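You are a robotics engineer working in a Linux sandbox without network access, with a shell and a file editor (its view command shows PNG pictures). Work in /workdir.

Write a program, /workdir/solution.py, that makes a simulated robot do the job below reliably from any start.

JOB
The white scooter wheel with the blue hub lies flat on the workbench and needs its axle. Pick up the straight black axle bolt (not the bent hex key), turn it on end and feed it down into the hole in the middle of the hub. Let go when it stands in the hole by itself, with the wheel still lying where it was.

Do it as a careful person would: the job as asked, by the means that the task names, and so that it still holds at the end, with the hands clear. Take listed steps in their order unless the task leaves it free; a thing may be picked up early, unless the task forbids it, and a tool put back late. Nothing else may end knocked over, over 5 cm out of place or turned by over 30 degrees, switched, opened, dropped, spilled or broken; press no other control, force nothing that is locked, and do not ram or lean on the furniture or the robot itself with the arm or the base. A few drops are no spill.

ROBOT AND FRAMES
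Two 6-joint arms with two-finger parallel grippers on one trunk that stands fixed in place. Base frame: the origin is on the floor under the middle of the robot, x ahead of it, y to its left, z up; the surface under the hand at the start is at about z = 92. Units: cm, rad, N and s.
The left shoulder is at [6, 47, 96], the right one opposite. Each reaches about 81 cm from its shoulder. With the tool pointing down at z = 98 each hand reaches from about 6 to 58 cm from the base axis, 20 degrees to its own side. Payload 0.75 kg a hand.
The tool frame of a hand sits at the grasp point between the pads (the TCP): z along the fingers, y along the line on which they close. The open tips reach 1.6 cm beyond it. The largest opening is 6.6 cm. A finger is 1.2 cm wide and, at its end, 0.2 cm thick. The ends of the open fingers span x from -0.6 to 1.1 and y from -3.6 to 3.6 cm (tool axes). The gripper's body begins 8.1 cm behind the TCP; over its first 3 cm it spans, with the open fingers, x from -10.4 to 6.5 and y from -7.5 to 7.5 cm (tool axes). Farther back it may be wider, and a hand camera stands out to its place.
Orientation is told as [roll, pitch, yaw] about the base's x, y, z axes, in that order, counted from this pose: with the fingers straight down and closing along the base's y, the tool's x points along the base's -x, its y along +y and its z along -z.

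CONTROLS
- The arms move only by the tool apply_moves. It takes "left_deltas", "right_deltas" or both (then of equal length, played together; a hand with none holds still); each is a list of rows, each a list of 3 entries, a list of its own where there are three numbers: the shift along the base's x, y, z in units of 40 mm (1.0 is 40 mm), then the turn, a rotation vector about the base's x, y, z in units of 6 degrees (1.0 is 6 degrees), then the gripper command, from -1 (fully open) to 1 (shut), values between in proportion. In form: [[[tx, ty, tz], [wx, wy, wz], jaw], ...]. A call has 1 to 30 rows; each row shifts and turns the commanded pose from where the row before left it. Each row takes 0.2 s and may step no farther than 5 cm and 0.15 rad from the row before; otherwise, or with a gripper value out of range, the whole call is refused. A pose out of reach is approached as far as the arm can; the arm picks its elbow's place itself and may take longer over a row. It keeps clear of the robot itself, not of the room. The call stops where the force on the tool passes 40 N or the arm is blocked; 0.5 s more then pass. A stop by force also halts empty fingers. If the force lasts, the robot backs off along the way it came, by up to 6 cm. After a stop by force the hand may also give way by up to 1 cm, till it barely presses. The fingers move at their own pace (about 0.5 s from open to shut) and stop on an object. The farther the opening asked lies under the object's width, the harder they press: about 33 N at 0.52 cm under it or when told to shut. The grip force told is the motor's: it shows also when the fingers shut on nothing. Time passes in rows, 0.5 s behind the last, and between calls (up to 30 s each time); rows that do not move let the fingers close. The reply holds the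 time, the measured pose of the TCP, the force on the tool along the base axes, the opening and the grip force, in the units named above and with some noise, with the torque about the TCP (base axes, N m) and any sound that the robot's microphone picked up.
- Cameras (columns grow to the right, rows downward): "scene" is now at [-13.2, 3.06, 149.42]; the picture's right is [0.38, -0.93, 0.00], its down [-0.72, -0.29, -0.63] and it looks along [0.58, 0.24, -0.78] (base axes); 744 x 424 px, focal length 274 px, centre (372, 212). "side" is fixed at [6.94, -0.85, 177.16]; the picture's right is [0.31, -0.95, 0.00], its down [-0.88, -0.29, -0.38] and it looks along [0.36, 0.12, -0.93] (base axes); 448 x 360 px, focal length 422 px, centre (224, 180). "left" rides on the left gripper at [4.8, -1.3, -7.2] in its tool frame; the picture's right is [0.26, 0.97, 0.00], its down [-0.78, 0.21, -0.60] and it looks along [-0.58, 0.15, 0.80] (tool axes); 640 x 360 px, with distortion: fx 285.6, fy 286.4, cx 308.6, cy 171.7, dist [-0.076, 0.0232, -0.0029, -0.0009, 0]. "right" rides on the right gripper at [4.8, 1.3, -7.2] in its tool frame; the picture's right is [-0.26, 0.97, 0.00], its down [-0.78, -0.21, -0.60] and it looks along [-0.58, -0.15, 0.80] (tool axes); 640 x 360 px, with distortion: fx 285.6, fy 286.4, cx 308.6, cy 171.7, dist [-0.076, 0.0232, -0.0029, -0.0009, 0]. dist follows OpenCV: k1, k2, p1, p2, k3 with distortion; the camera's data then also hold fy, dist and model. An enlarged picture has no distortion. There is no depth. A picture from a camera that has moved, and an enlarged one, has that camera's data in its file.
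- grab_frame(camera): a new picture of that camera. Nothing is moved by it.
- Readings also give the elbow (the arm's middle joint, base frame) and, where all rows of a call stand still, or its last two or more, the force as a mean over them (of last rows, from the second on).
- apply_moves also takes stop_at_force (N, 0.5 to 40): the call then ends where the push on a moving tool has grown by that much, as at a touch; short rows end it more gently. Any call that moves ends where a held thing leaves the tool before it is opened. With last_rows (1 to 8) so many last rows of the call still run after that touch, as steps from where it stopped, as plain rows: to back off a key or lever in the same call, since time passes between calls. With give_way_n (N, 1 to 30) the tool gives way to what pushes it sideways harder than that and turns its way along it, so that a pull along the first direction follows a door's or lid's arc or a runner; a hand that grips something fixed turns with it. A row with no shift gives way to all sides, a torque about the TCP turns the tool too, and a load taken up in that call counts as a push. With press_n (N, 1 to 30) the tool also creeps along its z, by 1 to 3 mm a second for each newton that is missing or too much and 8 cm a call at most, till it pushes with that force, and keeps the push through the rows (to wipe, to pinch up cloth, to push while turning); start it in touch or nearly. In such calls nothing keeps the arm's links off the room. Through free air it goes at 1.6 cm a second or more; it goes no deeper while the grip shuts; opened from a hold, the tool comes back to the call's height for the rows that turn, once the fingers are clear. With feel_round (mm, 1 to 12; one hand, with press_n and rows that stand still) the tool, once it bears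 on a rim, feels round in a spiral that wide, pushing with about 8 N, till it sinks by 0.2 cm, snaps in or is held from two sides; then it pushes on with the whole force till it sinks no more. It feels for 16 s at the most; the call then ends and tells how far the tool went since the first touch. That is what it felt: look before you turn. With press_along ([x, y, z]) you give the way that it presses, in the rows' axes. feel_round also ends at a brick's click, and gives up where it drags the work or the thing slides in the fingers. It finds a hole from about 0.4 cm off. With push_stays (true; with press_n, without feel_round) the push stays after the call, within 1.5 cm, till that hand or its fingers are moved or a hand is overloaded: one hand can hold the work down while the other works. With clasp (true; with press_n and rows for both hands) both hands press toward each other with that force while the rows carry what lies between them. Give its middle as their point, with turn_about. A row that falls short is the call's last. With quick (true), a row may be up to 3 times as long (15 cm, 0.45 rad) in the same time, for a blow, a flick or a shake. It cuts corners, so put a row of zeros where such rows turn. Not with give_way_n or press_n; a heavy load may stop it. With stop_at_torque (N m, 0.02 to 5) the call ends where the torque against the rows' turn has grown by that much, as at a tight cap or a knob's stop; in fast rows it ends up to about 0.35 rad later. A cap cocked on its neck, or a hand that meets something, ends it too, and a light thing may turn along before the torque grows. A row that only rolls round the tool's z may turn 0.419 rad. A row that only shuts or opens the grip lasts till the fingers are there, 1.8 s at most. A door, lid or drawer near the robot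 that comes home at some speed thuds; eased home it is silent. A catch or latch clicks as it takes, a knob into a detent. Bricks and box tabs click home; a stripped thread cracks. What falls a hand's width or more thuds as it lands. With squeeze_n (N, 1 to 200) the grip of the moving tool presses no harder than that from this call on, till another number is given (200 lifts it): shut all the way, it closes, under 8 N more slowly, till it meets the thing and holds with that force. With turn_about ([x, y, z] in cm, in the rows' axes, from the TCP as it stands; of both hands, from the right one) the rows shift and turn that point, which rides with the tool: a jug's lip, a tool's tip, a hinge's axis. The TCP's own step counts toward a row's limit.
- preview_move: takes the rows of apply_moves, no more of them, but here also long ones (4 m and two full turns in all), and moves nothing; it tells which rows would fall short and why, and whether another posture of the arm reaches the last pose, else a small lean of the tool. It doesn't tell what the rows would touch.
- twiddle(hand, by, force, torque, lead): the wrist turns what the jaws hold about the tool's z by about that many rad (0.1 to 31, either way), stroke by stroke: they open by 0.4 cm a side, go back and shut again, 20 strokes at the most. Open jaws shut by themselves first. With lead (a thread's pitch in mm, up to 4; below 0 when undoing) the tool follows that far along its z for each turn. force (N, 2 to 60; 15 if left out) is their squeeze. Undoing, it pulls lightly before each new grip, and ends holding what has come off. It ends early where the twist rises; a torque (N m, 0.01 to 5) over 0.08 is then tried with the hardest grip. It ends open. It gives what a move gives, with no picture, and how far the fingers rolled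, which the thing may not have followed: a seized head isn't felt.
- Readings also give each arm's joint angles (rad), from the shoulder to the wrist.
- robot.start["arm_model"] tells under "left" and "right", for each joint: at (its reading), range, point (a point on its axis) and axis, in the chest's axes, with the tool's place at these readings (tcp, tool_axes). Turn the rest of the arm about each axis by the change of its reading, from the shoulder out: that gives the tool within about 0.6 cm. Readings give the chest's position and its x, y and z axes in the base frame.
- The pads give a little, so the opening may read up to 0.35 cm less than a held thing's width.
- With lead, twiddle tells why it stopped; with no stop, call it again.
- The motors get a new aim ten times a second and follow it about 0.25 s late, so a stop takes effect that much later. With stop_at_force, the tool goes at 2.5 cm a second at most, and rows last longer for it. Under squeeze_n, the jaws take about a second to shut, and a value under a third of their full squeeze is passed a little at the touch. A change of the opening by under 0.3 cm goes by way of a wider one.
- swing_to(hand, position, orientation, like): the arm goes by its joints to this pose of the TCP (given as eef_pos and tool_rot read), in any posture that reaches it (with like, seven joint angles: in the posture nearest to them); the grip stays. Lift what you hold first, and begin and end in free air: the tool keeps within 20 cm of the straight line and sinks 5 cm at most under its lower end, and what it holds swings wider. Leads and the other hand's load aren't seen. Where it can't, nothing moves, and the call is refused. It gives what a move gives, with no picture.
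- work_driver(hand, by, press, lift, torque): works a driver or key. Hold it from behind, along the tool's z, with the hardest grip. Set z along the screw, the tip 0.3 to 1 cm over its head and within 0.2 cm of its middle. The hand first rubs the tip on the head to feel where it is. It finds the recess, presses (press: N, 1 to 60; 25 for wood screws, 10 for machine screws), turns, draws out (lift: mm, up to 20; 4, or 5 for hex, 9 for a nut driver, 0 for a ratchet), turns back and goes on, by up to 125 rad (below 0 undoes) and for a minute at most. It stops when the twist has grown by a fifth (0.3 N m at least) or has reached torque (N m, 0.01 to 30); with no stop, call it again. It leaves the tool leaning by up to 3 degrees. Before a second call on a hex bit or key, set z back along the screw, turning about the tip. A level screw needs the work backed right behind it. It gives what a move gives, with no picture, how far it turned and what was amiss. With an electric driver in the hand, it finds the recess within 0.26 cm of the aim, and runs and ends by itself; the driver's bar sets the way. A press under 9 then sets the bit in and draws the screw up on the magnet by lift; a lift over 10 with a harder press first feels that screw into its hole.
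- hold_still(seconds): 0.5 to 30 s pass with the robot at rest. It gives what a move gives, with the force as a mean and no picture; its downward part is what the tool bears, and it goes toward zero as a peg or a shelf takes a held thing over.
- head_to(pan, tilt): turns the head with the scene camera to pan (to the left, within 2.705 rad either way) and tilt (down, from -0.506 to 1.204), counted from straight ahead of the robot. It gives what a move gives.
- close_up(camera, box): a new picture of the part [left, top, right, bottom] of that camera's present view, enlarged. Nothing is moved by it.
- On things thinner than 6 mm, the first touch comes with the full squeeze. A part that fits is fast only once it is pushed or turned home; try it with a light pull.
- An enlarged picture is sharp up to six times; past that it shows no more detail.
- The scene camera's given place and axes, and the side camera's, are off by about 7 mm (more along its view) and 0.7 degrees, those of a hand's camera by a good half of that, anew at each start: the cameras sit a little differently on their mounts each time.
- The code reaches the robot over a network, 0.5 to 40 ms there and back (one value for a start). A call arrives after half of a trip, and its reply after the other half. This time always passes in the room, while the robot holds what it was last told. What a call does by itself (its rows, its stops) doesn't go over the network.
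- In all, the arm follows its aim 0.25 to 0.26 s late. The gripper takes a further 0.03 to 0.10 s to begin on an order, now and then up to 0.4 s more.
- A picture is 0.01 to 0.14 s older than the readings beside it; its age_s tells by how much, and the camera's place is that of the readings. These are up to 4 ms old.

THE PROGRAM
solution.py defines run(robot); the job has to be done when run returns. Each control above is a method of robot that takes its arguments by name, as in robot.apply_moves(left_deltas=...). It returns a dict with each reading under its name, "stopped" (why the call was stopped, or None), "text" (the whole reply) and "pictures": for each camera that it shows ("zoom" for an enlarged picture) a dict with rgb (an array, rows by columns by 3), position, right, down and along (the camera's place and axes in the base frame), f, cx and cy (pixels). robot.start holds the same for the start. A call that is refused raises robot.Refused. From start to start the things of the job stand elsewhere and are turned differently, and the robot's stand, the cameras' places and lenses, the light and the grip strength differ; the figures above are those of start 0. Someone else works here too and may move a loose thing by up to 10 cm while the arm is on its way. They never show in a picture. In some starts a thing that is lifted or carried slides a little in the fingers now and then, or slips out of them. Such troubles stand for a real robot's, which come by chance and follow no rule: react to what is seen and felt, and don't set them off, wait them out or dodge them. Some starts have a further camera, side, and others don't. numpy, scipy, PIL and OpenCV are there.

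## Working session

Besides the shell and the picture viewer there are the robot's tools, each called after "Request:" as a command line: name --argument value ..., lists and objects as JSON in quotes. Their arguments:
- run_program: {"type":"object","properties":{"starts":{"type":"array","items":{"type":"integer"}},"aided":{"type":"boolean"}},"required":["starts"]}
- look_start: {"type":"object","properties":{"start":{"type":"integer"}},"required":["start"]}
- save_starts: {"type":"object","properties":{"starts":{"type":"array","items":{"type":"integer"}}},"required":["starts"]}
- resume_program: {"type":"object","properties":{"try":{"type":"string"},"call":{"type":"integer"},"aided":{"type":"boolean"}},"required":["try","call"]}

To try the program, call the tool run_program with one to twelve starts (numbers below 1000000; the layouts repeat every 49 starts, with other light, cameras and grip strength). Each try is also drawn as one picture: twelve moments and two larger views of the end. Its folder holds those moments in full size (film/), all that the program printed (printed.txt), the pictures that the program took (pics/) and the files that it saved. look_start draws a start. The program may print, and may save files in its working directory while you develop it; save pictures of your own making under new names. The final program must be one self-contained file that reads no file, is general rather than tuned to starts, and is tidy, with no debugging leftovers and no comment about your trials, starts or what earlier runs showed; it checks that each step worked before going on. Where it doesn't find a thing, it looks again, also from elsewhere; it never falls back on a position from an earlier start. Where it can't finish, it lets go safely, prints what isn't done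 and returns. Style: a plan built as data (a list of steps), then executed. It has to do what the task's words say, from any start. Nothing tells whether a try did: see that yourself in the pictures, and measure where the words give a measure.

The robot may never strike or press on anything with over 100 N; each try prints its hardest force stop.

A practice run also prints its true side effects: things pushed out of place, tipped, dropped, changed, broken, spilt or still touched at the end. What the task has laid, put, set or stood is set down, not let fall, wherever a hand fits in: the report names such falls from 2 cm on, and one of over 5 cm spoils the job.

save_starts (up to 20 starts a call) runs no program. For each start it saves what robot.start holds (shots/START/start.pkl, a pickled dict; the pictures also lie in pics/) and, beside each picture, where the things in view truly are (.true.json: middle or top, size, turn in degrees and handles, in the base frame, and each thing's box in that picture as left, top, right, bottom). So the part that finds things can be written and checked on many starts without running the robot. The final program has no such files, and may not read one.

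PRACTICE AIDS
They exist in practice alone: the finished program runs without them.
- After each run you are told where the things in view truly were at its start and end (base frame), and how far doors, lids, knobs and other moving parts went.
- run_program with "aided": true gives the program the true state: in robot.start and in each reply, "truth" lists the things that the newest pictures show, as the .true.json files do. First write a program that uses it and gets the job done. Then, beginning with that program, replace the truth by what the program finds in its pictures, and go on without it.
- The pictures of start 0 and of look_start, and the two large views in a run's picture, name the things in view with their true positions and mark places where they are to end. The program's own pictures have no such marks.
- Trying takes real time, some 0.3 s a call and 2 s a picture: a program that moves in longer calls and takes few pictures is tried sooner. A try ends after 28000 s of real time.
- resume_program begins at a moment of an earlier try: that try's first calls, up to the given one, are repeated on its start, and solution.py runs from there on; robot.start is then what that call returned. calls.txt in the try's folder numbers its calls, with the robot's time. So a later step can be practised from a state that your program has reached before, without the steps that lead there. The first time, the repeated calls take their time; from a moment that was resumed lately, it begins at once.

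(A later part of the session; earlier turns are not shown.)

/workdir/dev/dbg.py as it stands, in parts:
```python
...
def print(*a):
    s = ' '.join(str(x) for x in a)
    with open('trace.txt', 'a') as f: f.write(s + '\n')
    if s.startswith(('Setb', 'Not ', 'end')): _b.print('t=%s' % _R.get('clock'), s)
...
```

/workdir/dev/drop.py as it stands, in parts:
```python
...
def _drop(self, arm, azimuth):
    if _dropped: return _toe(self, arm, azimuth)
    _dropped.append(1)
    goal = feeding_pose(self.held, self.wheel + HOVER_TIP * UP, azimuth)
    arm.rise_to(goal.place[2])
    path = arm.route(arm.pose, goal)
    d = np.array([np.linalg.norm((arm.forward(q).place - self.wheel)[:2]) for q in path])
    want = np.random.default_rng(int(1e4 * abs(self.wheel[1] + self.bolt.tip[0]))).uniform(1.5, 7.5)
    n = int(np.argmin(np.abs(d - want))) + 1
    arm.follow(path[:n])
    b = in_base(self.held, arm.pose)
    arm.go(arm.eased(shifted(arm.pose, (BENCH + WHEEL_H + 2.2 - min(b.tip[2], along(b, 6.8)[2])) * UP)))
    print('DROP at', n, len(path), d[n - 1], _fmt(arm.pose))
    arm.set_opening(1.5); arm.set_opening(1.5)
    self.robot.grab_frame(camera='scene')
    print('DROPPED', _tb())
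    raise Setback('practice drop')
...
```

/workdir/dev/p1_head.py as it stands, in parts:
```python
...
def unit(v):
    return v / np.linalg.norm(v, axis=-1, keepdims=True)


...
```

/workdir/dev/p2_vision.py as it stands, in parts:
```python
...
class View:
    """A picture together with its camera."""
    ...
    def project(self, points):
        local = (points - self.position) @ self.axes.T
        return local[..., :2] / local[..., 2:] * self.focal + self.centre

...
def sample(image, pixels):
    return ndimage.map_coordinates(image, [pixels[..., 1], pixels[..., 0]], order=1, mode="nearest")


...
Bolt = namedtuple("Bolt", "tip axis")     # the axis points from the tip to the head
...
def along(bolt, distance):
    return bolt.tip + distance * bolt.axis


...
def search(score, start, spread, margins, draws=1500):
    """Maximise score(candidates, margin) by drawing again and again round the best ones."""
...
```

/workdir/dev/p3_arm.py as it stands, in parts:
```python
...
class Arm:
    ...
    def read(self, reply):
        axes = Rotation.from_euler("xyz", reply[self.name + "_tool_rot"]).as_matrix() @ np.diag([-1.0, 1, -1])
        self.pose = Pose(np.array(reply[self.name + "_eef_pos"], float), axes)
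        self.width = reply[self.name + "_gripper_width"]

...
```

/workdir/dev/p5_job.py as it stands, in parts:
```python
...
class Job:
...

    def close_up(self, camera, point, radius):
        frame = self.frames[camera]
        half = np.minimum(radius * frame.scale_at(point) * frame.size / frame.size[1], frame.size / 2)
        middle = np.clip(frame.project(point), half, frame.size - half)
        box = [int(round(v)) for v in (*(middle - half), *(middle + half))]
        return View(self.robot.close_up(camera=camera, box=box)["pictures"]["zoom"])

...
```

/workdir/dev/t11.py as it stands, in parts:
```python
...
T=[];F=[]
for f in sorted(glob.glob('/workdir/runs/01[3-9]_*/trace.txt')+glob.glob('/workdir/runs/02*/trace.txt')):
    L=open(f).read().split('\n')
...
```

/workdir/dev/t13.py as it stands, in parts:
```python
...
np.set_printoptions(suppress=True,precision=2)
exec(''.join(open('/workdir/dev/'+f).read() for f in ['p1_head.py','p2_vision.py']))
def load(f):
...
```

```bash
cd /workdir; for s in 110 111 112; do echo "=== $s"; sed -n '/DROPPED/,$p' runs/019_start$s/trace.txt | grep -E "DROPPED|fallen|Setb|aim_at|grip|look_with|dark_w|register" | grep -v dark_w | cut -c1-190 | head -24; done
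```

```text
=== 110
DROPPED (([51.0, 10.7, 94.7], -178.0, 150), [50.0, 7.0, 93.2])
Setback: practice drop.
[37 t=42.8] aim_at_bolt left G(180,103,0,0)
[43 t=56.5] grip left G(180,103,0,0)
Setback: the bolt is not between the fingers.
[80 t=88.4] aim_at_bolt left G(180,103,0,0)
[88 t=102.0] grip left G(180,103,0,0)
Setback: the bolt is not between the fingers.
[121 t=132.9] aim_at_bolt right G(180,55,0,0)
Setback: the bolt is not where it was.
[141 t=156.5] aim_at_bolt right G(180,55,0,0)
Setback: the bolt is not where it was.
[160 t=178.8] aim_at_bolt right G(180,42,0,0)
Setback: the bolt is not where it was.
[181 t=203.4] aim_at_bolt right G(180,42,0,0)
Setback: the bolt is not where it was.
=== 111
DROPPED (([49.1, 10.3, 92.5], 160.0, 30), [50.0, 17.0, 93.2])
Setback: practice drop.
[92 t=90.4] look_with_hand left
    94 register [49.46 15.59 92.  ] -> [49.61 14.91 92.  ] | true 
    96 register [49.46 15.59 92.  ] -> [49.48 15.59 92.  ] | true 
    96 register [49.46 15.59 92.  ] -> [49.71 14.9  92.  ] | true 
    96 find_fallen_bolt  -> None | true (([49.1, 10.3, 92.5], 160.0, 30), [50.0, 17.0, 93.2])
[98 t=106.0] look_with_hand right
    101 register [49.46 15.59 92.  ] -> [49.54 15.9  92.  ] | true 
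    103 register [49.46 15.59 92.  ] -> [49.47 15.59 92.  ] | true 
    103 register [49.46 15.59 92.  ] -> [49.56 15.99 92.  ] | true 
    103 find_fallen_bolt  -> None | true (([49.1, 10.3, 92.5], 160.0, 30), [50.0, 17.0, 93.2])
    108 register [49.46 15.59 92.  ] -> [49.47 15.59 92.  ] | true 
    108 register [49.46 15.59 92.  ] -> [49.51 15.92 92.  ] | true 
Setback: the bolt does not stand in the hub.
[126 t=142.0] look_with_hand left
    128 register [49.46 15.59 92.  ] -> [49.24 15.55 92.  ] | true 
    130 register [49.46 15.59 92.  ] -> [49.46 15.59 92.  ] | true 
    130 register [49.46 15.59 92.  ] -> [49.06 15.74 92.  ] | true 
    130 find_fallen_bolt  -> B(mid [48.57  8.86 92.65] tip [51.76  7.7  92.8 ] az -19.9 lean 92.5) | true (([49.1, 10.3, 92.5], 160.0, 30), [50.0, 17.0, 93.2])
[132 t=157.7] aim_at_bolt left G(0,103,0,0)
Setback: the bolt is not where it was.
[156 t=189.7] look_with_hand left
    158 register [49.46 15.6  92.  ] -> [49.56 15.1  92.  ] | true 
=== 112
DROPPED (([50.2, -3.0, 94.8], -79.0, 30), [50.0, -3.0, 93.2])
Setback: practice drop.
[90 t=89.6] look_with_hand left
    93 register [53.51 -2.18 92.  ] -> [53.38 -2.15 92.  ] | true 
    95 register [53.51 -2.18 92.  ] -> [51.66 -2.46 92.  ] | true 
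Setback: the wheel is not where it was.
[111 t=108.9] look_with_hand left
    114 register [53.13 -1.77 92.  ] -> [53.57 -2.09 92.  ] | true 
    116 register [53.13 -1.77 92.  ] -> [51.67 -2.43 92.  ] | true 
Setback: the wheel is not where it was.
[133 t=126.0] look_with_hand left
    136 register [53.46 -2.29 92.  ] -> [53.79 -2.59 92.  ] | true 
    138 register [53.46 -2.29 92.  ] -> [51.65 -2.44 92.  ] | true 
Setback: the wheel is not where it was.
[153 t=144.5] look_with_hand left
    156 register [53.14 -1.76 92.  ] -> [53.3 -2.  92. ] | true 
    158 register [53.14 -1.76 92.  ] -> [51.63 -2.44 92.  ] | true 
Setback: the wheel is not where it was.
[173 t=163.2] look_with_hand left
    176 register [51.63 -2.48 92.  ] -> [51.88 -2.7  92.  ] | true 
    178 register [51.63 -2.48 92.  ] -> [51.68 -2.45 92.  ] | true 
    178 register [51.63 -2.48 92.  ] -> [51.9  -2.79 92.  ] | true 
    178 find_fallen_bolt  -> B(mid [51.94 -2.46 94.68] tip [52.82 -5.74 94.63] az -74.9 lean 89.1) | true (([50.2, -3.0, 94.8], -79.0, 30), [50.0, -3.0, 93.2])
[179 t=181.4] aim_at_bolt left G(180,42,0,0)
```

```bash
cd /workdir; for s in 118 121; do echo "=== $s"; sed -n '/survey once more/,$p' runs/019_start$s/trace.txt | grep -B3 -E "fallen|Setb|aim_at|plan_job" | grep -E "fit_|fallen|Setb|aim_at|dark_w|plan_job" | cut -c1-170 | head -24; done; grep -h DROPPED runs/019_*/trace.txt
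```

```text
=== 118
Setback: practice: survey once more.
    178 dark_width  -> 0.00 | true 
    178 dark_width  -> 0.98 | true 
    178 dark_width  -> 0.88 | true 
    178 find_fallen_bolt  -> B(mid [53.93 -0.87 93.33] tip [52.5   2.14 93.99] az 115.4 lean 101.1) | true (([50.0, 6.6, 95.4], 49.0, 88), [50.0, 6.5, 93.2])
[180 t=200.4] plan_job 
[180 t=200.4] aim_at_bolt right G(180,42,0,-40)
    185 fit_lying_bolt  -> B(mid [57.37 -2.45 90.55] tip [57.49 -5.79 91.2 ] az -87.9 lean 101.1) 0.49 | true (([50.0, 6.6, 95.4], 49.0, 88), [50.0, 6.5, 93.2])
Setback: the bolt is not where it was.
    204 dark_width  -> 0.00 | true 
    204 dark_width  -> 1.00 | true 
    204 dark_width  -> 0.78 | true 
    204 find_fallen_bolt  -> None | true (([50.0, 6.6, 95.4], 49.0, 88), [50.0, 6.5, 93.2])
    210 fit_bolt B(mid [51.64  8.27 94.75] tip [54.99  8.83 94.75] az 9.5 lean 90.0) -> B(mid [52.18  8.35 93.54] tip [55.4   8.85 92.58] az 9.0 lean 73.5) [0.7  0.17] | 
    210 fit_bolt B(mid [49.88 10.5  94.75] tip [50.02 13.9  94.75] az 87.7 lean 90.0) -> B(mid [49.91 11.1  94.42] tip [50.05 14.49 94.48] az 87.5 lean 91.0) [0.13 0.71] 
    210 fit_bolt B(mid [49.88 10.5  94.75] tip [49.75  7.1  94.75] az -92.3 lean 90.0) -> B(mid [49.9  11.07 94.36] tip [49.79  7.68 94.09] az -92.0 lean 85.6) [0.18 0.64
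    210 find_fallen_bolt  -> None | true (([50.0, 6.6, 95.4], 49.0, 88), [50.0, 6.5, 93.2])
[211 t=259.9] plan_job 
=== 121
Setback: practice: survey once more.
    225 fit_bolt B(mid [51.02 22.82 94.75] tip [54.18 24.07 94.75] az 21.5 lean 90.0) -> B(mid [52.12 23.29 94.07] tip [55.26 24.54 93.74] az 21.7 lean 84.3) [0.58 0.17] 
    225 fit_bolt B(mid [50.1  20.48 94.75] tip [48.6  23.53 94.75] az 116.2 lean 90.0) -> B(mid [50.26 20.06 93.79] tip [48.83 23.06 94.48] az 115.4 lean 101.8) [0.15 0.6
    225 fit_bolt B(mid [50.1  20.48 94.75] tip [51.6  17.43 94.75] az -63.8 lean 90.0) -> B(mid [50.55 19.36 93.31] tip [51.97 16.51 92.13] az -63.6 lean 69.6) [0.23 0.71
    225 find_fallen_bolt  -> None | true (([50.0, 22.0, 95.4], 147.0, 88), [50.0, 22.0, 93.2])
    231 fit_bolt B(mid [51.02 22.85 94.75] tip [54.18 24.11 94.75] az 21.7 lean 90.0) -> B(mid [51.39 23.   94.71] tip [54.48 24.42 94.62] az 24.7 lean 88.5) [0.63 0.08] 
    231 fit_bolt B(mid [49.86 26.85 94.75] tip [49.44 23.47 94.75] az -97.1 lean 90.0) -> B(mid [49.83 26.5  94.54] tip [49.42 23.25 93.62] az -97.3 lean 74.3) [0.04 0.83
    231 fit_bolt B(mid [49.86 26.85 94.75] tip [50.28 30.22 94.75] az 82.9 lean 90.0) -> B(mid [49.64 25.23 94.35] tip [50.14 28.6  94.36] az 81.6 lean 90.2) [0.15 0.65] 
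    231 find_fallen_bolt  -> None | true (([50.0, 22.0, 95.4], 147.0, 88), [50.0, 22.0, 93.2])
[232 t=260.6] plan_job 
Setback: neither arm can bring the bolt to the wheel.
    255 fit_bolt B(mid [51.01 22.84 94.75] tip [54.16 24.12 94.75] az 22.1 lean 90.0) -> B(mid [52.21 23.33 94.11] tip [55.35 24.54 93.64] az 21.2 lean 82.0) [0.58 0.17] 
    255 fit_bolt B(mid [50.73 20.3  94.75] tip [52.83 17.63 94.75] az -51.8 lean 90.0) -> B(mid [50.6  20.56 93.1 ] tip [52.53 18.21 91.57] az -50.5 lean 63.4) [0.21 0.77
    255 fit_bolt B(mid [50.73 20.3  94.75] tip [48.63 22.97 94.75] az 128.2 lean 90.0) -> B(mid [50.64 20.42 95.49] tip [48.62 22.97 94.51] az 128.3 lean 73.2) [0.04 0.85
    255 find_fallen_bolt  -> None | true (([50.0, 22.0, 95.4], 147.0, 88), [50.0, 22.0, 93.2])
    261 fit_bolt B(mid [51.03 22.85 94.75] tip [54.18 24.11 94.75] az 21.9 lean 90.0) -> B(mid [51.69 23.06 93.35] tip [54.57 24.38 92.13] az 24.6 lean 69.0) [0.64 0.16] 
    261 fit_bolt B(mid [49.84 24.74 94.75] tip [50.63 28.04 94.75] az 76.6 lean 90.0) -> B(mid [49.69 24.51 94.15] tip [50.62 27.73 93.57] az 73.9 lean 80.2) [0.21 0.65] 
    261 fit_bolt B(mid [49.84 24.74 94.75] tip [49.05 21.43 94.75] az -103.4 lean 90.0) -> B(mid [49.93 25.21 93.97] tip [49.2  21.9  94.25] az -102.5 lean 94.7) [0.15 0.
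    261 find_fallen_bolt  -> None | true (([50.0, 22.0, 95.4], 147.0, 88), [50.0, 22.0, 93.2])
[262 t=313.0] plan_job 
Setback: neither arm can bring the bolt to the wheel.
    283 fit_bolt B(mid [51.01 22.82 94.75] tip [54.17 24.07 94.75] az 21.7 lean 90.0) -> B(mid [52.07 23.23 94.1 ] tip [55.14 24.68 93.92] az 25.1 lean 87.0) [0.66 0.16] 
    283 fit_bolt B(mid [50.19 20.21 94.75] tip [48.66 23.25 94.75] az 116.6 lean 90.0) -> B(mid [50.6  19.34 93.52] tip [49.16 22.35 94.14] az 115.5 lean 100.4) [0.18 0.7
    283 fit_bolt B(mid [50.19 20.21 94.75] tip [51.71 17.17 94.75] az -63.4 lean 90.0) -> B(mid [50.2  20.01 93.69] tip [51.71 17.14 92.66] az -62.2 lean 72.3) [0.16 0.68
DROPPED (([43.0, 5.7, 92.5], 89.0, 30), [50.0, 12.0, 93.2])
DROPPED (([51.0, 10.7, 94.7], -178.0, 150), [50.0, 7.0, 93.2])
DROPPED (([49.1, 10.3, 92.5], 160.0, 30), [50.0, 17.0, 93.2])
DROPPED (([50.2, -3.0, 94.8], -79.0, 30), [50.0, -3.0, 93.2])
DROPPED (([45.0, 17.6, 92.5], -137.0, 30), [50.0, 7.0, 93.2])
DROPPED (([53.3, -0.9, 94.8], -67.0, 25), [55.0, 2.0, 93.2])
DROPPED (([50.0, 4.8, 94.7], -151.0, 33), [50.0, 7.0, 93.2])
DROPPED (([49.1, 5.2, 95.4], -113.0, 88), [50.0, 7.0, 93.2])
DROPPED (([47.0, 5.4, 94.9], -103.0, 48), [50.0, 7.0, 93.2])
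DROPPED (([48.2, 14.4, 92.5], 154.0, 30), [50.0, 22.0, 93.2])
```

```bash
cd /workdir; cat > dev/t14.py <<'EOF'
import glob,re,numpy as np
R=[]
for f in sorted(glob.glob('/workdir/runs/01[5-9]_*/trace.txt')+glob.glob('/workdir/runs/02*/trace.txt')):
    L=open(f).read().split('\n')
    for i,l in enumerate(L):
        m=re.match(r'\[.*\] grip (\w+) G\((\d+),(\d+)',l)
        if not m: continue
        gos=[];last=None
        for k in L[i+1:i+60]:
            if k.startswith(('[','Setb')): break
            g=re.match(r'\s+go \w+ P\(\[(.*?)\]',k)
            if g and last is None: gos.append(np.array(g[1].split(),float))
            s=re.match(r'\s+\. \d+ \w+ 3 P\(\[(.*?)\].* w (\S+) .*\(\[(.*?)\]',k)
            if s and last is None: last=(np.array(s[1].split(),float),float(s[2]),np.array(s[3].split(','),float))
        if last and len(gos)==2: R.append((int(m[3]),last[0][2]-(gos[1][2]-1.2),last[1],last[2][2],f.split('/')[3]))
for p in (42,55,65,77,90,103,116):
    s=np.array([r[1] for r in R if r[0]==p and r[3]<93])
    if len(s): print(p,len(s),np.percentile(s,[0,10,50,90,100]).round(2))
for r in R:
    if r[3]>93: print(r)
EOF
python3 dev/t14.py; sed -n '/^\[37 /,/Setback/p' runs/019_start110/trace.txt | cut -c1-210;
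```

```text
42 8 [-0.18 -0.06  0.24  0.49  0.59]
65 11 [-0.13 -0.05  0.59  1.08  1.4 ]
77 7 [0.02 0.1  0.62 1.34 1.36]
90 10 [0.04 0.1  0.49 1.03 1.51]
103 1 [1.07 1.07 1.07 1.07 1.07]
116 70 [-0.26 -0.14  0.14  0.7   1.59]
(103, np.float64(0.7299999999999898), 2.4, np.float64(94.7), '019_start110')
(103, np.float64(1.1400000000000006), 2.17, np.float64(94.7), '019_start110')
(42, np.float64(-0.8200000000000074), 0.0, np.float64(94.9), '019_start112')
(42, np.float64(0.6899999999999977), 0.64, np.float64(94.8), '019_start112')
(55, np.float64(2.490000000000009), 0.0, np.float64(94.8), '019_start117')
(55, np.float64(1.1500000000000057), 0.02, np.float64(94.7), '019_start117')
(42, np.float64(0.3300000000000125), 0.67, np.float64(94.7), '019_start117')
(42, np.float64(0.27000000000001023), 0.56, np.float64(95.0), '019_start118')
[37 t=42.8] plan_job 
[37 t=42.8] aim_at_bolt left G(180,103,0,0)
      . 39 left 31 P([ 52.57  14.7  100.  ] [-176.8  100.9   -2.9]) aim- [ 0.15 -0.47 -0.11] w 6.63 F [-24.7, 18.5, -9.5] 
      . 40 left 1 P([ 53.14  14.81 101.29] [-177.6  103.    -0.1]) aim- [-0.07  0.02  1.85] w 6.63 F [20.7, -15.8, 5.5] 
     go left P([ 53.06  14.99 101.61] [-177.2  103.     0. ]) miss [ 0.08 -0.18 -0.32] [ 0.1 -0.  -0.4] calls 3 w 6.63
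    41 fit_lying_bolt  -> B(mid [50.54 10.04 92.39] tip [47.15  9.8  92.27] az -176.1 lean 88.0) 0.54 | true (([51.0, 10.7, 94.7], -178.0, 150), [50.0, 7.0, 93.2])
      . 42 left 3 P([51.02 10.58 98.18] [-176.   102.9   -0.1]) aim- [ 0.35 -0.55  0.07] w 6.63 F [-22.1, 19.8, -7.8] 
     go left P([51.18 10.36 97.95] [-176.1  103.     0. ]) miss [-0.16  0.22  0.23] [0.1 0.1 0. ] calls 1 w 6.63
    43 fit_lying_bolt  -> B(mid [51.05 10.92 92.42] tip [47.65 10.76 92.3 ] az -177.3 lean 88.0) 0.57 | true (([51.0, 10.7, 94.7], -178.0, 150), [50.0, 7.0, 93.2])
[43 t=56.5] grip left G(180,103,0,0)
      . 44 left 3 P([51.13 10.44 98.11] [-176.   103.     0.1]) aim- [ 0.24 -0.41  0.14] w 2.81 F [-22.0, 19.8, -7.1] 
      . 45 left 1 P([50.61 10.93 95.69] [-177.2  102.8   -0.3]) aim- [ 0.25 -0.03  1.89] w 2.81 F [24.0, -20.9, 3.1] 
     go left P([50.82 10.91 95.88] [-177.3  103.     0. ]) miss [-0.21  0.02 -0.19] [0.3 0.2 0.1] calls 1 w 2.81
      . 46 left 1 P([51.03 11.45 94.63] [-177.   103.2   -0.2]) aim- [ 0.03 -0.57 -0.12] w 2.83 F [10.8, -8.8, 12.0] 
      . 47 left 1 P([50.74 10.94 94.86] [-177.2  102.9   -0.1]) aim- [ 0.04 -0.89  0.13] w 2.83 F [-14.3, 15.2, -3.0] 
     go left P([50.82 10.91 94.68] [-177.3  103.     0. ]) miss [-0.08  0.03  0.18] [0.1 0.1 0.1] calls 2 w 2.83
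      . 48 left 1 P([50.74 10.86 94.84] [-177.3  102.9    0.2]) aim- [ 0.03 -0.75 -0.49] w 2.83 F [-4.2, 5.6, 4.4] 
      . 49 left 1 P([50.78 10.83 94.66] [-177.2  103.     0.1]) aim- [ 0.13 -0.6  -0.5 ] w 2.83 F [-5.1, 5.8, 4.9] 
      . 50 left 1 P([50.82 10.81 94.61] [-177.3  103.1    0.2]) aim- [ 0.13 -0.49 -0.65] w 2.84 F [7.2, -4.7, 11.1] 
      . 51 left 1 P([50.89 10.82 94.56] [-177.4  103.2    0.2]) aim- [ 0.06 -0.39 -0.8 ] w 2.79 F [10.4, -9.1, 13.7] 
      . 52 left 1 P([50.96 10.85 94.5 ] [-177.3  103.5    0.1]) aim- [-0.08 -0.33 -0.94] w 2.75 F [9.5, -7.2, 13.3] 
      . 53 left 1 P([50.94 10.9  94.49] [-177.1  103.4    0.3]) aim- [-0.37 -0.27 -1.18] w 2.78 F [17.9, -14.6, 15.0] 
      . 54 left 1 P([50.79 11.07 94.31] [-177.   102.8   -0.1]) aim- [-0.35 -0.42 -1.21] w 2.81 F [1.8, 1.0, 7.3] 
      . 55 left 1 P([50.81 11.04 94.3 ] [-177.2  102.8    0. ]) aim- [-0.23 -0.65 -1.37] w 2.76 F [6.1, -2.3, 11.7] 
      . 56 left 1 P([50.86 10.99 94.22] [-177.3  103.2    0.1]) aim- [-0.21 -0.65 -1.48] w 2.69 F [13.2, -9.4, 18.6] 
      . 57 left 1 P([50.86 10.99 94.23] [-177.4  103.4   -0.1]) aim- [-0.3  -0.68 -1.8 ] w 2.7 F [8.8, -5.5, 18.7] 
      . 58 left 1 P([50.82 11.04 94.24] [-176.8  103.3   -0.1]) aim- [-0.55 -0.69 -2.2 ] w 2.73 F [-6.9, 9.7, 9.2] 
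      . 59 left 1 P([50.83 11.04 94.23] [-176.9  103.     0.2]) aim- [-0.64 -0.74 -2.54] w 2.79 F [-4.8, 8.3, 14.3] 
      . 60 left 1 P([50.84 11.02 94.23] [-177.1  103.1    0.1]) aim- [-0.19 -0.68 -1.49] w 2.79 F [-14.0, 15.2, 4.8] 
      . 61 left 3 P([50.86 10.99 94.21] [-177.3  103.4    0.1]) aim- [-0.21 -0.65 -1.47] w 2.4 F [9.7, -6.8, 17.0] ([50.7, 10.0, 94.7], -176.0, 150)
Setback: the bolt is not between the fingers.
```

```bash
cd /workdir; sed -n '/DROPPED/,/Setback: the bolt is not where/p' runs/019_start111/trace.txt | grep -E "^ +[0-9]+ (fit_bolt|fit_lying|dark_w|find_f)" | sed -E 's/fit_bolt B\([^)]*\)/fit_bolt/; s/\| true.*//' | cut -c1-130 | awk '$1>=84' | head -70; ls runs/019_start111/pics | grep png | sed -n 14,70p | tr '\n' ' '
```

```text
    84 fit_lying_bolt  -> B(mid [49.07  9.18 92.55] tip [45.89 10.37 92.43] az 159.5 lean 88.0) 0.53 
    84 dark_width  -> 1.74 
    84 dark_width  -> 1.34 
    85 fit_lying_bolt  -> B(mid [55.2   6.26 92.55] tip [54.74  9.63 92.43] az 97.8 lean 88.0) 0.53 
    85 dark_width  -> 0.56 
    85 dark_width  -> 0.54 
    90 fit_lying_bolt  -> B(mid [48.49  9.03 92.55] tip [45.33 10.27 92.43] az 158.6 lean 88.0) 0.46 
    91 fit_lying_bolt  -> B(mid [48.32  8.91 92.55] tip [45.16 10.17 92.43] az 158.2 lean 88.0) 0.52 
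    91 dark_width  -> 1.70 
    91 dark_width  -> 1.34 
    96 fit_bolt -> B(mid [47.98  8.87 92.95] tip [44.8  10.08 92.83] az 159.1 lean 87.9) [0.51 0.06] 
    96 fit_bolt -> B(mid [48.1   8.69 92.89] tip [51.28  7.47 92.91] az -21.0 lean 90.4) [0.42 0.08] 
    96 fit_bolt -> B(mid [47.48 21.05 92.88] tip [49.81 23.25 94.02] az 43.4 lean 109.6) [0.08 0.28] 
    96 fit_bolt -> B(mid [48.08 19.27 91.36] tip [44.84 19.25 92.4 ] az -179.7 lean 107.7) [0.15 0.27] 
    96 find_fallen_bolt  -> None 
    96 fit_lying_bolt  -> B(mid [35.91 -0.   92.55] tip [36.85  3.26 92.43] az 74.0 lean 88.0) 0.43 
    96 fit_lying_bolt  -> B(mid [35.91 -0.   92.55] tip [36.85  3.26 92.43] az 74.0 lean 88.0) 0.43 
    96 dark_width  -> 0.00 
    96 dark_width  -> 0.00 
    103 fit_bolt -> B(mid [48.81  9.02 92.14] tip [45.64 10.22 91.86] az 159.2 lean 85.3) [0.45 0.39] 
    103 dark_width  -> 1.80 
    103 dark_width  -> 1.28 
    103 dark_width  -> 1.42 
    103 dark_width  -> 1.36 
    103 fit_bolt -> B(mid [48.81  8.85 92.18] tip [51.96  7.57 92.34] az -22.1 lean 92.8) [0.4  0.36] 
    103 dark_width  -> 1.20 
    103 dark_width  -> 1.72 
    103 dark_width  -> 1.58 
    103 dark_width  -> 0.00 
    103 fit_bolt -> B(mid [48.81  9.02 92.15] tip [45.64 10.21 91.87] az 159.3 lean 85.4) [0.45 0.39] 
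    103 dark_width  -> 1.80 
    103 dark_width  -> 1.28 
    103 dark_width  -> 1.42 
    103 dark_width  -> 1.34 
    103 fit_bolt -> B(mid [48.82  8.84 92.18] tip [51.96  7.56 92.35] az -22.1 lean 92.8) [0.4  0.36] 
    103 dark_width  -> 1.18 
    103 dark_width  -> 1.72 
    103 dark_width  -> 1.58 
    103 dark_width  -> 0.00 
    103 find_fallen_bolt  -> None 
    103 fit_lying_bolt  -> B(mid [34.01 32.9  92.55] tip [35.23 29.73 92.43] az -68.9 lean 88.0) 0.42 
    103 fit_lying_bolt  -> B(mid [91.99 22.91 92.55] tip [88.8  21.74 92.43] az -159.8 lean 88.0) 0.42 
    103 fit_lying_bolt  -> B(mid [34.01 32.91 92.55] tip [35.23 29.74 92.43] az -68.9 lean 88.0) 0.42 
    103 dark_width  -> 0.00 
    103 dark_width  -> 0.00 
    103 fit_lying_bolt  -> B(mid [91.99 22.91 92.55] tip [88.8  21.74 92.43] az -159.8 lean 88.0) 0.42 
    108 fit_bolt -> B(mid [49.92 15.91 93.59] tip [52.49 16.75 91.53] az 18.0 lean 52.7) [0.4  0.34] 
    112 fit_lying_bolt  -> B(mid [48.9   9.14 92.55] tip [45.74 10.39 92.43] az 158.4 lean 88.0) 0.44 
    112 fit_lying_bolt  -> B(mid [21.17 11.29 92.55] tip [21.33 14.69 92.43] az 87.3 lean 88.0) 0.48 
    113 fit_lying_bolt  -> B(mid [21.23 11.24 92.55] tip [21.23  7.84 92.43] az -89.9 lean 88.0) 0.53 
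    113 dark_width  -> 1.54 
    113 dark_width  -> 1.48 
    114 fit_lying_bolt  -> B(mid [48.8   9.09 92.55] tip [45.62 10.29 92.43] az 159.3 lean 88.0) 0.52 
    114 dark_width  -> 1.76 
    114 dark_width  -> 1.32 
    117 fit_lying_bolt  -> B(mid [49.15  9.15 92.55] tip [45.98 10.36 92.43] az 159.0 lean 88.0) 0.48 
    118 fit_lying_bolt  -> B(mid [49.06  9.18 92.55] tip [45.88 10.37 92.43] az 159.4 lean 88.0) 0.54 
    118 dark_width  -> 1.74 
    118 dark_width  -> 1.36 
    124 fit_lying_bolt  -> B(mid [54.52  6.02 92.55] tip [54.08  9.39 92.43] az 97.5 lean 88.0) 0.41 
    125 fit_lying_bolt  -> B(mid [54.49  6.12 92.55] tip [54.03  9.49 92.43] az 97.7 lean 88.0) 0.55 
    125 dark_width  -> 0.56 
    125 dark_width  -> 0.56 
    130 fit_bolt -> B(mid [48.42  8.94 92.57] tip [45.27 10.2  92.36] az 158.1 lean 86.4) [0.51 0.3 ] 
    130 dark_width  -> 1.70 
    130 dark_width  -> 1.26 
    130 dark_width  -> 0.00 
    130 dark_width  -> 0.94 
    130 fit_bolt -> B(mid [48.57  8.86 92.65] tip [51.76  7.7  92.8 ] az -19.9 lean 92.5) [0.39 0.29] 
    130 dark_width  -> 1.02 
054_left.png 086_scene.png 091_scene.png 092_zoom.png 093_zoom.png 094_zoom.png 096_scene.png 097_zoom.png 098_zoom.png 099_zoom.png 100_zoom.png 101_zoom.png 103_scene.png 104_zoom.png 105_zoom.png 106_zoom.png 108_left.png 109_zoom.png 110_zoom.png 118_right.png 119_zoom.png 120_zoom.png 124_right.png 125_zoom.png 126_zoom.png 130_scene.png 131_zoom.png 132_zoom.png 133_zoom.png 135_scene.png 136_zoom.png 137_zoom.png 138_zoom.png 139_zoom.png 140_zoom.png 142_scene.png 143_zoom.png 144_zoom.png 145_zoom.png 147_left.png 148_zoom.png 149_zoom.png 157_left.png 163_scene.png 164_zoom.png 165_zoom.png 166_zoom.png 168_scene.png 169_zoom.png 170_zoom.png 171_zoom.png 172_zoom.png 173_zoom.png 175_scene.png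 176_zoom.png 177_zoom.png 178_zoom.png 
```

```bash
cd /workdir; cat > dev/t15.py <<'EOF'
# profiles of every streak whose shape was checked, true or false
import glob,re,json,pickle
from PIL import Image
exec(''.join(open('/workdir/dev/'+f).read() for f in ['p1_head.py','p2_vision.py']))
def load(f):
    d=json.load(open(f.replace('.png','.json'))); d['rgb']=np.array(Image.open(f).convert('RGB')); return View(d)
D=[]
for d in sorted(glob.glob('/workdir/runs/01[3-9]_*')+glob.glob('/workdir/runs/02*')):
    try: L=open(d+'/trace.txt').read().split('\n')
    except FileNotFoundError: continue
    C=[l.split() for l in open(d+'/calls.txt')]
    fs=[f for f in sorted(glob.glob(d+'/pics/*.png'),key=lambda f:int(f.split('/')[-1].split('_')[0])) if not f.split('/')[-1].startswith('000')]
    pc=[int(l[0]) for l in C if l[3] in('grab_frame','close_up')]
    if len(pc)!=len(fs): print('skip',d); continue
    P=dict(zip(pc,fs))
    for i,l in enumerate(L[:-2]):
        if 'fit_lying_bolt' in l and 'dark_width' in L[i+1]:
            m=re.search(r'(\d+) fit.*mid \[(.*?)\] tip \[(.*?)\].*\) ([\d.]+) \| true \(\(\[(.*?)\].*\), \[(.*?)\]',l)
            if not m or 'zoom' not in P.get(int(m[1]),''): continue
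            mid,tip=(np.array(m[k].split(),float) for k in(2,3)); tr=np.array(m[5].split(','),float)
            v=load(P[int(m[1])]); b=Bolt(tip,unit(mid-tip))
            if np.linalg.norm(v.project(mid)-v.size/2)>150: continue
            across = unit(np.cross(b.axis, b.tip - v.position)); offsets = np.linspace(-1.2, 1.2, 121)
            pr=[sample(v.shade, v.project(along(b, np.linspace(s,e,12)[:,None,None]) + offsets[:, None] * across)).mean(0) for s,e in((.8,4.8),(6.2,6.6))]
            D.append(dict(true=np.linalg.norm(mid-tr)<5,value=float(m[4]),pr=pr,p75=np.percentile(v.shade,75),f=P[int(m[1])],mid=mid,wheel=np.array(m[6].split(','),float)))
pickle.dump(D,open('/tmp/prof.pkl','wb')); print(len(D),sum(d['true'] for d in D))
EOF
python3 dev/t15.py; cat > /tmp/t16.py <<'EOF'
import pickle,numpy as np
from scipy import ndimage
D=pickle.load(open('/tmp/prof.pkl','rb')); offsets=np.linspace(-1.2,1.2,121)
def old(p,p75):
    dark,light=np.percentile(p,[15,85]); band=offsets[p<(dark+light)/2]
    return np.ptp(band) if light>max(dark+.45,p75-.9) else 0
def steep(p,p75):
    g=np.gradient(p); dark,light=np.percentile(p,[15,85])
    return offsets[70+g[70:105].argmax()]-offsets[16+g[16:51].argmin()] if light>max(dark+.45,p75-.9) else 0
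def contig(p,p75,k=0.5):
    dark,light=np.percentile(p,[15,85]); lab,_=ndimage.label(p<dark+k*(light-dark))
    band=offsets[np.isin(lab,lab[48:73][lab[48:73]>0])]
    return np.ptp(band) if len(band) and light>max(dark+.45,p75-.9) else 0
for name,f in [('old',old),('steep',steep),('contig',contig),('contig.35',lambda p,q:contig(p,q,.35))]:
    W=np.array([[f(p,d['p75']) for p in d['pr']] for d in D]); T=np.array([d['true'] for d in D])
    print(name,'shaft',np.percentile(W[T,0],[0,2,50,98,100]).round(2),'diff',np.percentile(W[T,1]-W[T,0],[0,2,5,50,98,100]).round(2))
    print('   false',sorted([(float(round(a,2)),float(round(b,2)),d['value']) for (a,b),d in zip(W,D) if not d['true'] and b>a+.1 and np.linalg.norm(d['mid']-d['wheel'])<52]))
    print('   hexkey shaft', np.percentile([a for (a,b),d in zip(W,D) if not d['true'] and np.linalg.norm((d['mid']-d['wheel'])[:2]-[6,-10])<5],[0,50,100]))
    print('   odd true',[(float(round(a,2)),float(round(b,2)),d['f'][18:]) for (a,b),d in zip(W,D) if d['true'] and (b<a+.2 or a>1.15)])
EOF
python3 /tmp/t16.py
```

```text
309 197
old shaft [0.72 0.74 0.9  1.76 1.76] diff [-0.5  -0.46 -0.38  0.44  0.5   0.52]
   false [(0.6, 1.12, 0.58), (0.62, 0.78, 0.59), (0.62, 0.8, 0.58), (0.62, 0.8, 0.59), (0.62, 1.12, 0.58), (0.62, 1.12, 0.61), (0.62, 1.34, 0.54), (0.64, 1.24, 0.55), (0.64, 1.28, 0.54), (0.74, 1.3, 0.72), (0.86, 1.08, 0.48), (0.88, 1.08, 0.42), (0.9, 1.08, 0.43), (0.94, 1.1, 0.46), (1.0, 1.38, 0.42), (1.0, 1.38, 0.43), (1.0, 1.38, 0.43), (1.0, 1.4, 0.42), (1.22, 1.7, 0.46)]
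   hexkey shaft [0.54 0.56 0.56]
   odd true [(1.76, 1.26, 'start111/pics/094_zoom.png'), (1.74, 1.34, 'start111/pics/098_zoom.png'), (1.7, 1.34, 'start111/pics/105_zoom.png'), (1.76, 1.32, 'start111/pics/133_zoom.png'), (1.74, 1.36, 'start111/pics/137_zoom.png'), (1.76, 1.28, 'start111/pics/166_zoom.png'), (1.76, 1.3, 'start111/pics/170_zoom.png'), (1.76, 1.32, 'start111/pics/200_zoom.png'), (1.74, 1.26, 'start111/pics/204_zoom.png'), (1.7, 1.36, 'start111/pics/212_zoom.png'), (1.7, 1.36, 'start111/pics/236_zoom.png'), (1.74, 1.28, 'start111/pics/240_zoom.png'), (1.76, 1.32, 'start111/pics/270_zoom.png'), (1.74, 1.32, 'start111/pics/274_zoom.png'), (1.7, 1.32, 'start111/pics/281_zoom.png')]
steep shaft [0.66 0.68 0.72 1.   1.16] diff [0.02 0.22 0.26 0.5  0.64 0.7 ]
   false [(0.5, 0.76, 0.58), (0.52, 0.66, 0.61), (0.56, 1.32, 0.54), (0.58, 0.74, 0.59), (0.58, 1.26, 0.54), (0.6, 0.74, 0.58), (0.6, 1.2, 0.55), (0.64, 0.76, 0.64), (0.64, 0.76, 0.64), (0.66, 0.78, 0.48), (0.66, 0.78, 0.52), (0.68, 0.82, 0.6), (0.76, 0.88, 0.46), (0.76, 1.06, 0.42), (0.78, 1.06, 0.48), (0.78, 1.3, 0.72), (0.8, 0.96, 0.43), (0.8, 1.0, 0.43), (0.86, 1.36, 0.46)]
   hexkey shaft [0.48 0.5  0.52]
   odd true [(1.16, 1.18, 'start53/pics/007_zoom.png'), (1.14, 1.18, 'start102/pics/007_zoom.png'), (1.08, 1.18, 'start102/pics/050_zoom.png')]
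contig shaft [0.72 0.74 0.9  1.7  1.76] diff [-0.48 -0.36  0.22  0.44  0.5   0.52]
   false [(0.6, 0.84, 0.58), (0.62, 0.78, 0.59), (0.62, 0.8, 0.58), (0.62, 0.8, 0.59), (0.62, 0.8, 0.61), (0.62, 0.84, 0.58), (0.62, 0.94, 0.54), (0.64, 0.88, 0.55), (0.64, 1.0, 0.54), (0.74, 1.3, 0.72), (0.84, 1.72, 0.46), (0.86, 1.08, 0.48), (0.94, 1.1, 0.46), (0.96, 1.64, 0.45), (0.96, 1.64, 0.47), (0.96, 1.66, 0.44), (0.96, 1.68, 0.44), (0.98, 1.7, 0.43), (1.0, 1.38, 0.42), (1.0, 1.38, 0.43), (1.0, 1.38, 0.43), (1.0, 1.4, 0.42), (1.14, 1.26, 0.52), (1.16, 1.3, 0.47), (1.3, 1.7, 0.43)]
   hexkey shaft [0.54 0.56 0.56]
   odd true [(1.7, 1.34, 'start111/pics/105_zoom.png'), (1.76, 1.32, 'start111/pics/133_zoom.png'), (1.76, 1.28, 'start111/pics/166_zoom.png'), (1.76, 1.32, 'start111/pics/200_zoom.png'), (1.7, 1.36, 'start111/pics/212_zoom.png'), (1.7, 1.36, 'start111/pics/236_zoom.png'), (1.7, 1.32, 'start111/pics/281_zoom.png')]
contig.35 shaft [0.64 0.66 0.82 0.96 1.02] diff [0.02 0.06 0.08 0.42 0.5  0.5 ]
   false [(0.52, 0.7, 0.58), (0.54, 0.66, 0.59), (0.54, 0.66, 0.61), (0.54, 0.7, 0.58), (0.56, 0.68, 0.59), (0.56, 0.7, 0.58), (0.56, 0.8, 0.54), (0.58, 0.74, 0.55), (0.58, 0.82, 0.54), (0.7, 1.24, 0.72), (0.78, 1.7, 0.46), (0.88, 1.0, 0.46), (0.88, 1.0, 0.47), (0.88, 1.04, 0.44), (0.88, 1.56, 0.44), (0.88, 1.56, 0.45), (0.92, 1.32, 0.43), (0.92, 1.34, 0.42), (0.92, 1.34, 0.42), (0.92, 1.34, 0.43)]
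   hexkey shaft [0.5  0.5  0.52]
   odd true [(0.82, 0.88, 'start52/pics/007_zoom.png'), (0.84, 0.9, 'start52/pics/018_zoom.png'), (0.84, 0.9, 'start52/pics/029_zoom.png'), (0.84, 0.88, 'start52/pics/007_zoom.png'), (0.84, 0.88, 'start52/pics/018_zoom.png'), (0.84, 0.9, 'start52/pics/029_zoom.png'), (0.84, 0.9, 'start52/pics/040_zoom.png'), (0.84, 0.86, 'start52/pics/007_zoom.png'), (0.8, 0.9, 'start52/pics/023_zoom.png'), (0.82, 0.92, 'start52/pics/028_zoom.png'), (0.82, 0.92, 'start52/pics/032_zoom.png'), (0.82, 0.9, 'start52/pics/036_zoom.png'), (0.82, 0.92, 'start52/pics/041_zoom.png'), (0.82, 0.92, 'start52/pics/045_zoom.png'), (0.8, 0.9, 'start52/pics/049_zoom.png'), (0.82, 0.9, 'start52/pics/053_zoom.png'), (0.82, 0.9, 'start52/pics/057_zoom.png'), (0.84, 0.88, 'start52/pics/007_zoom.png')]
```

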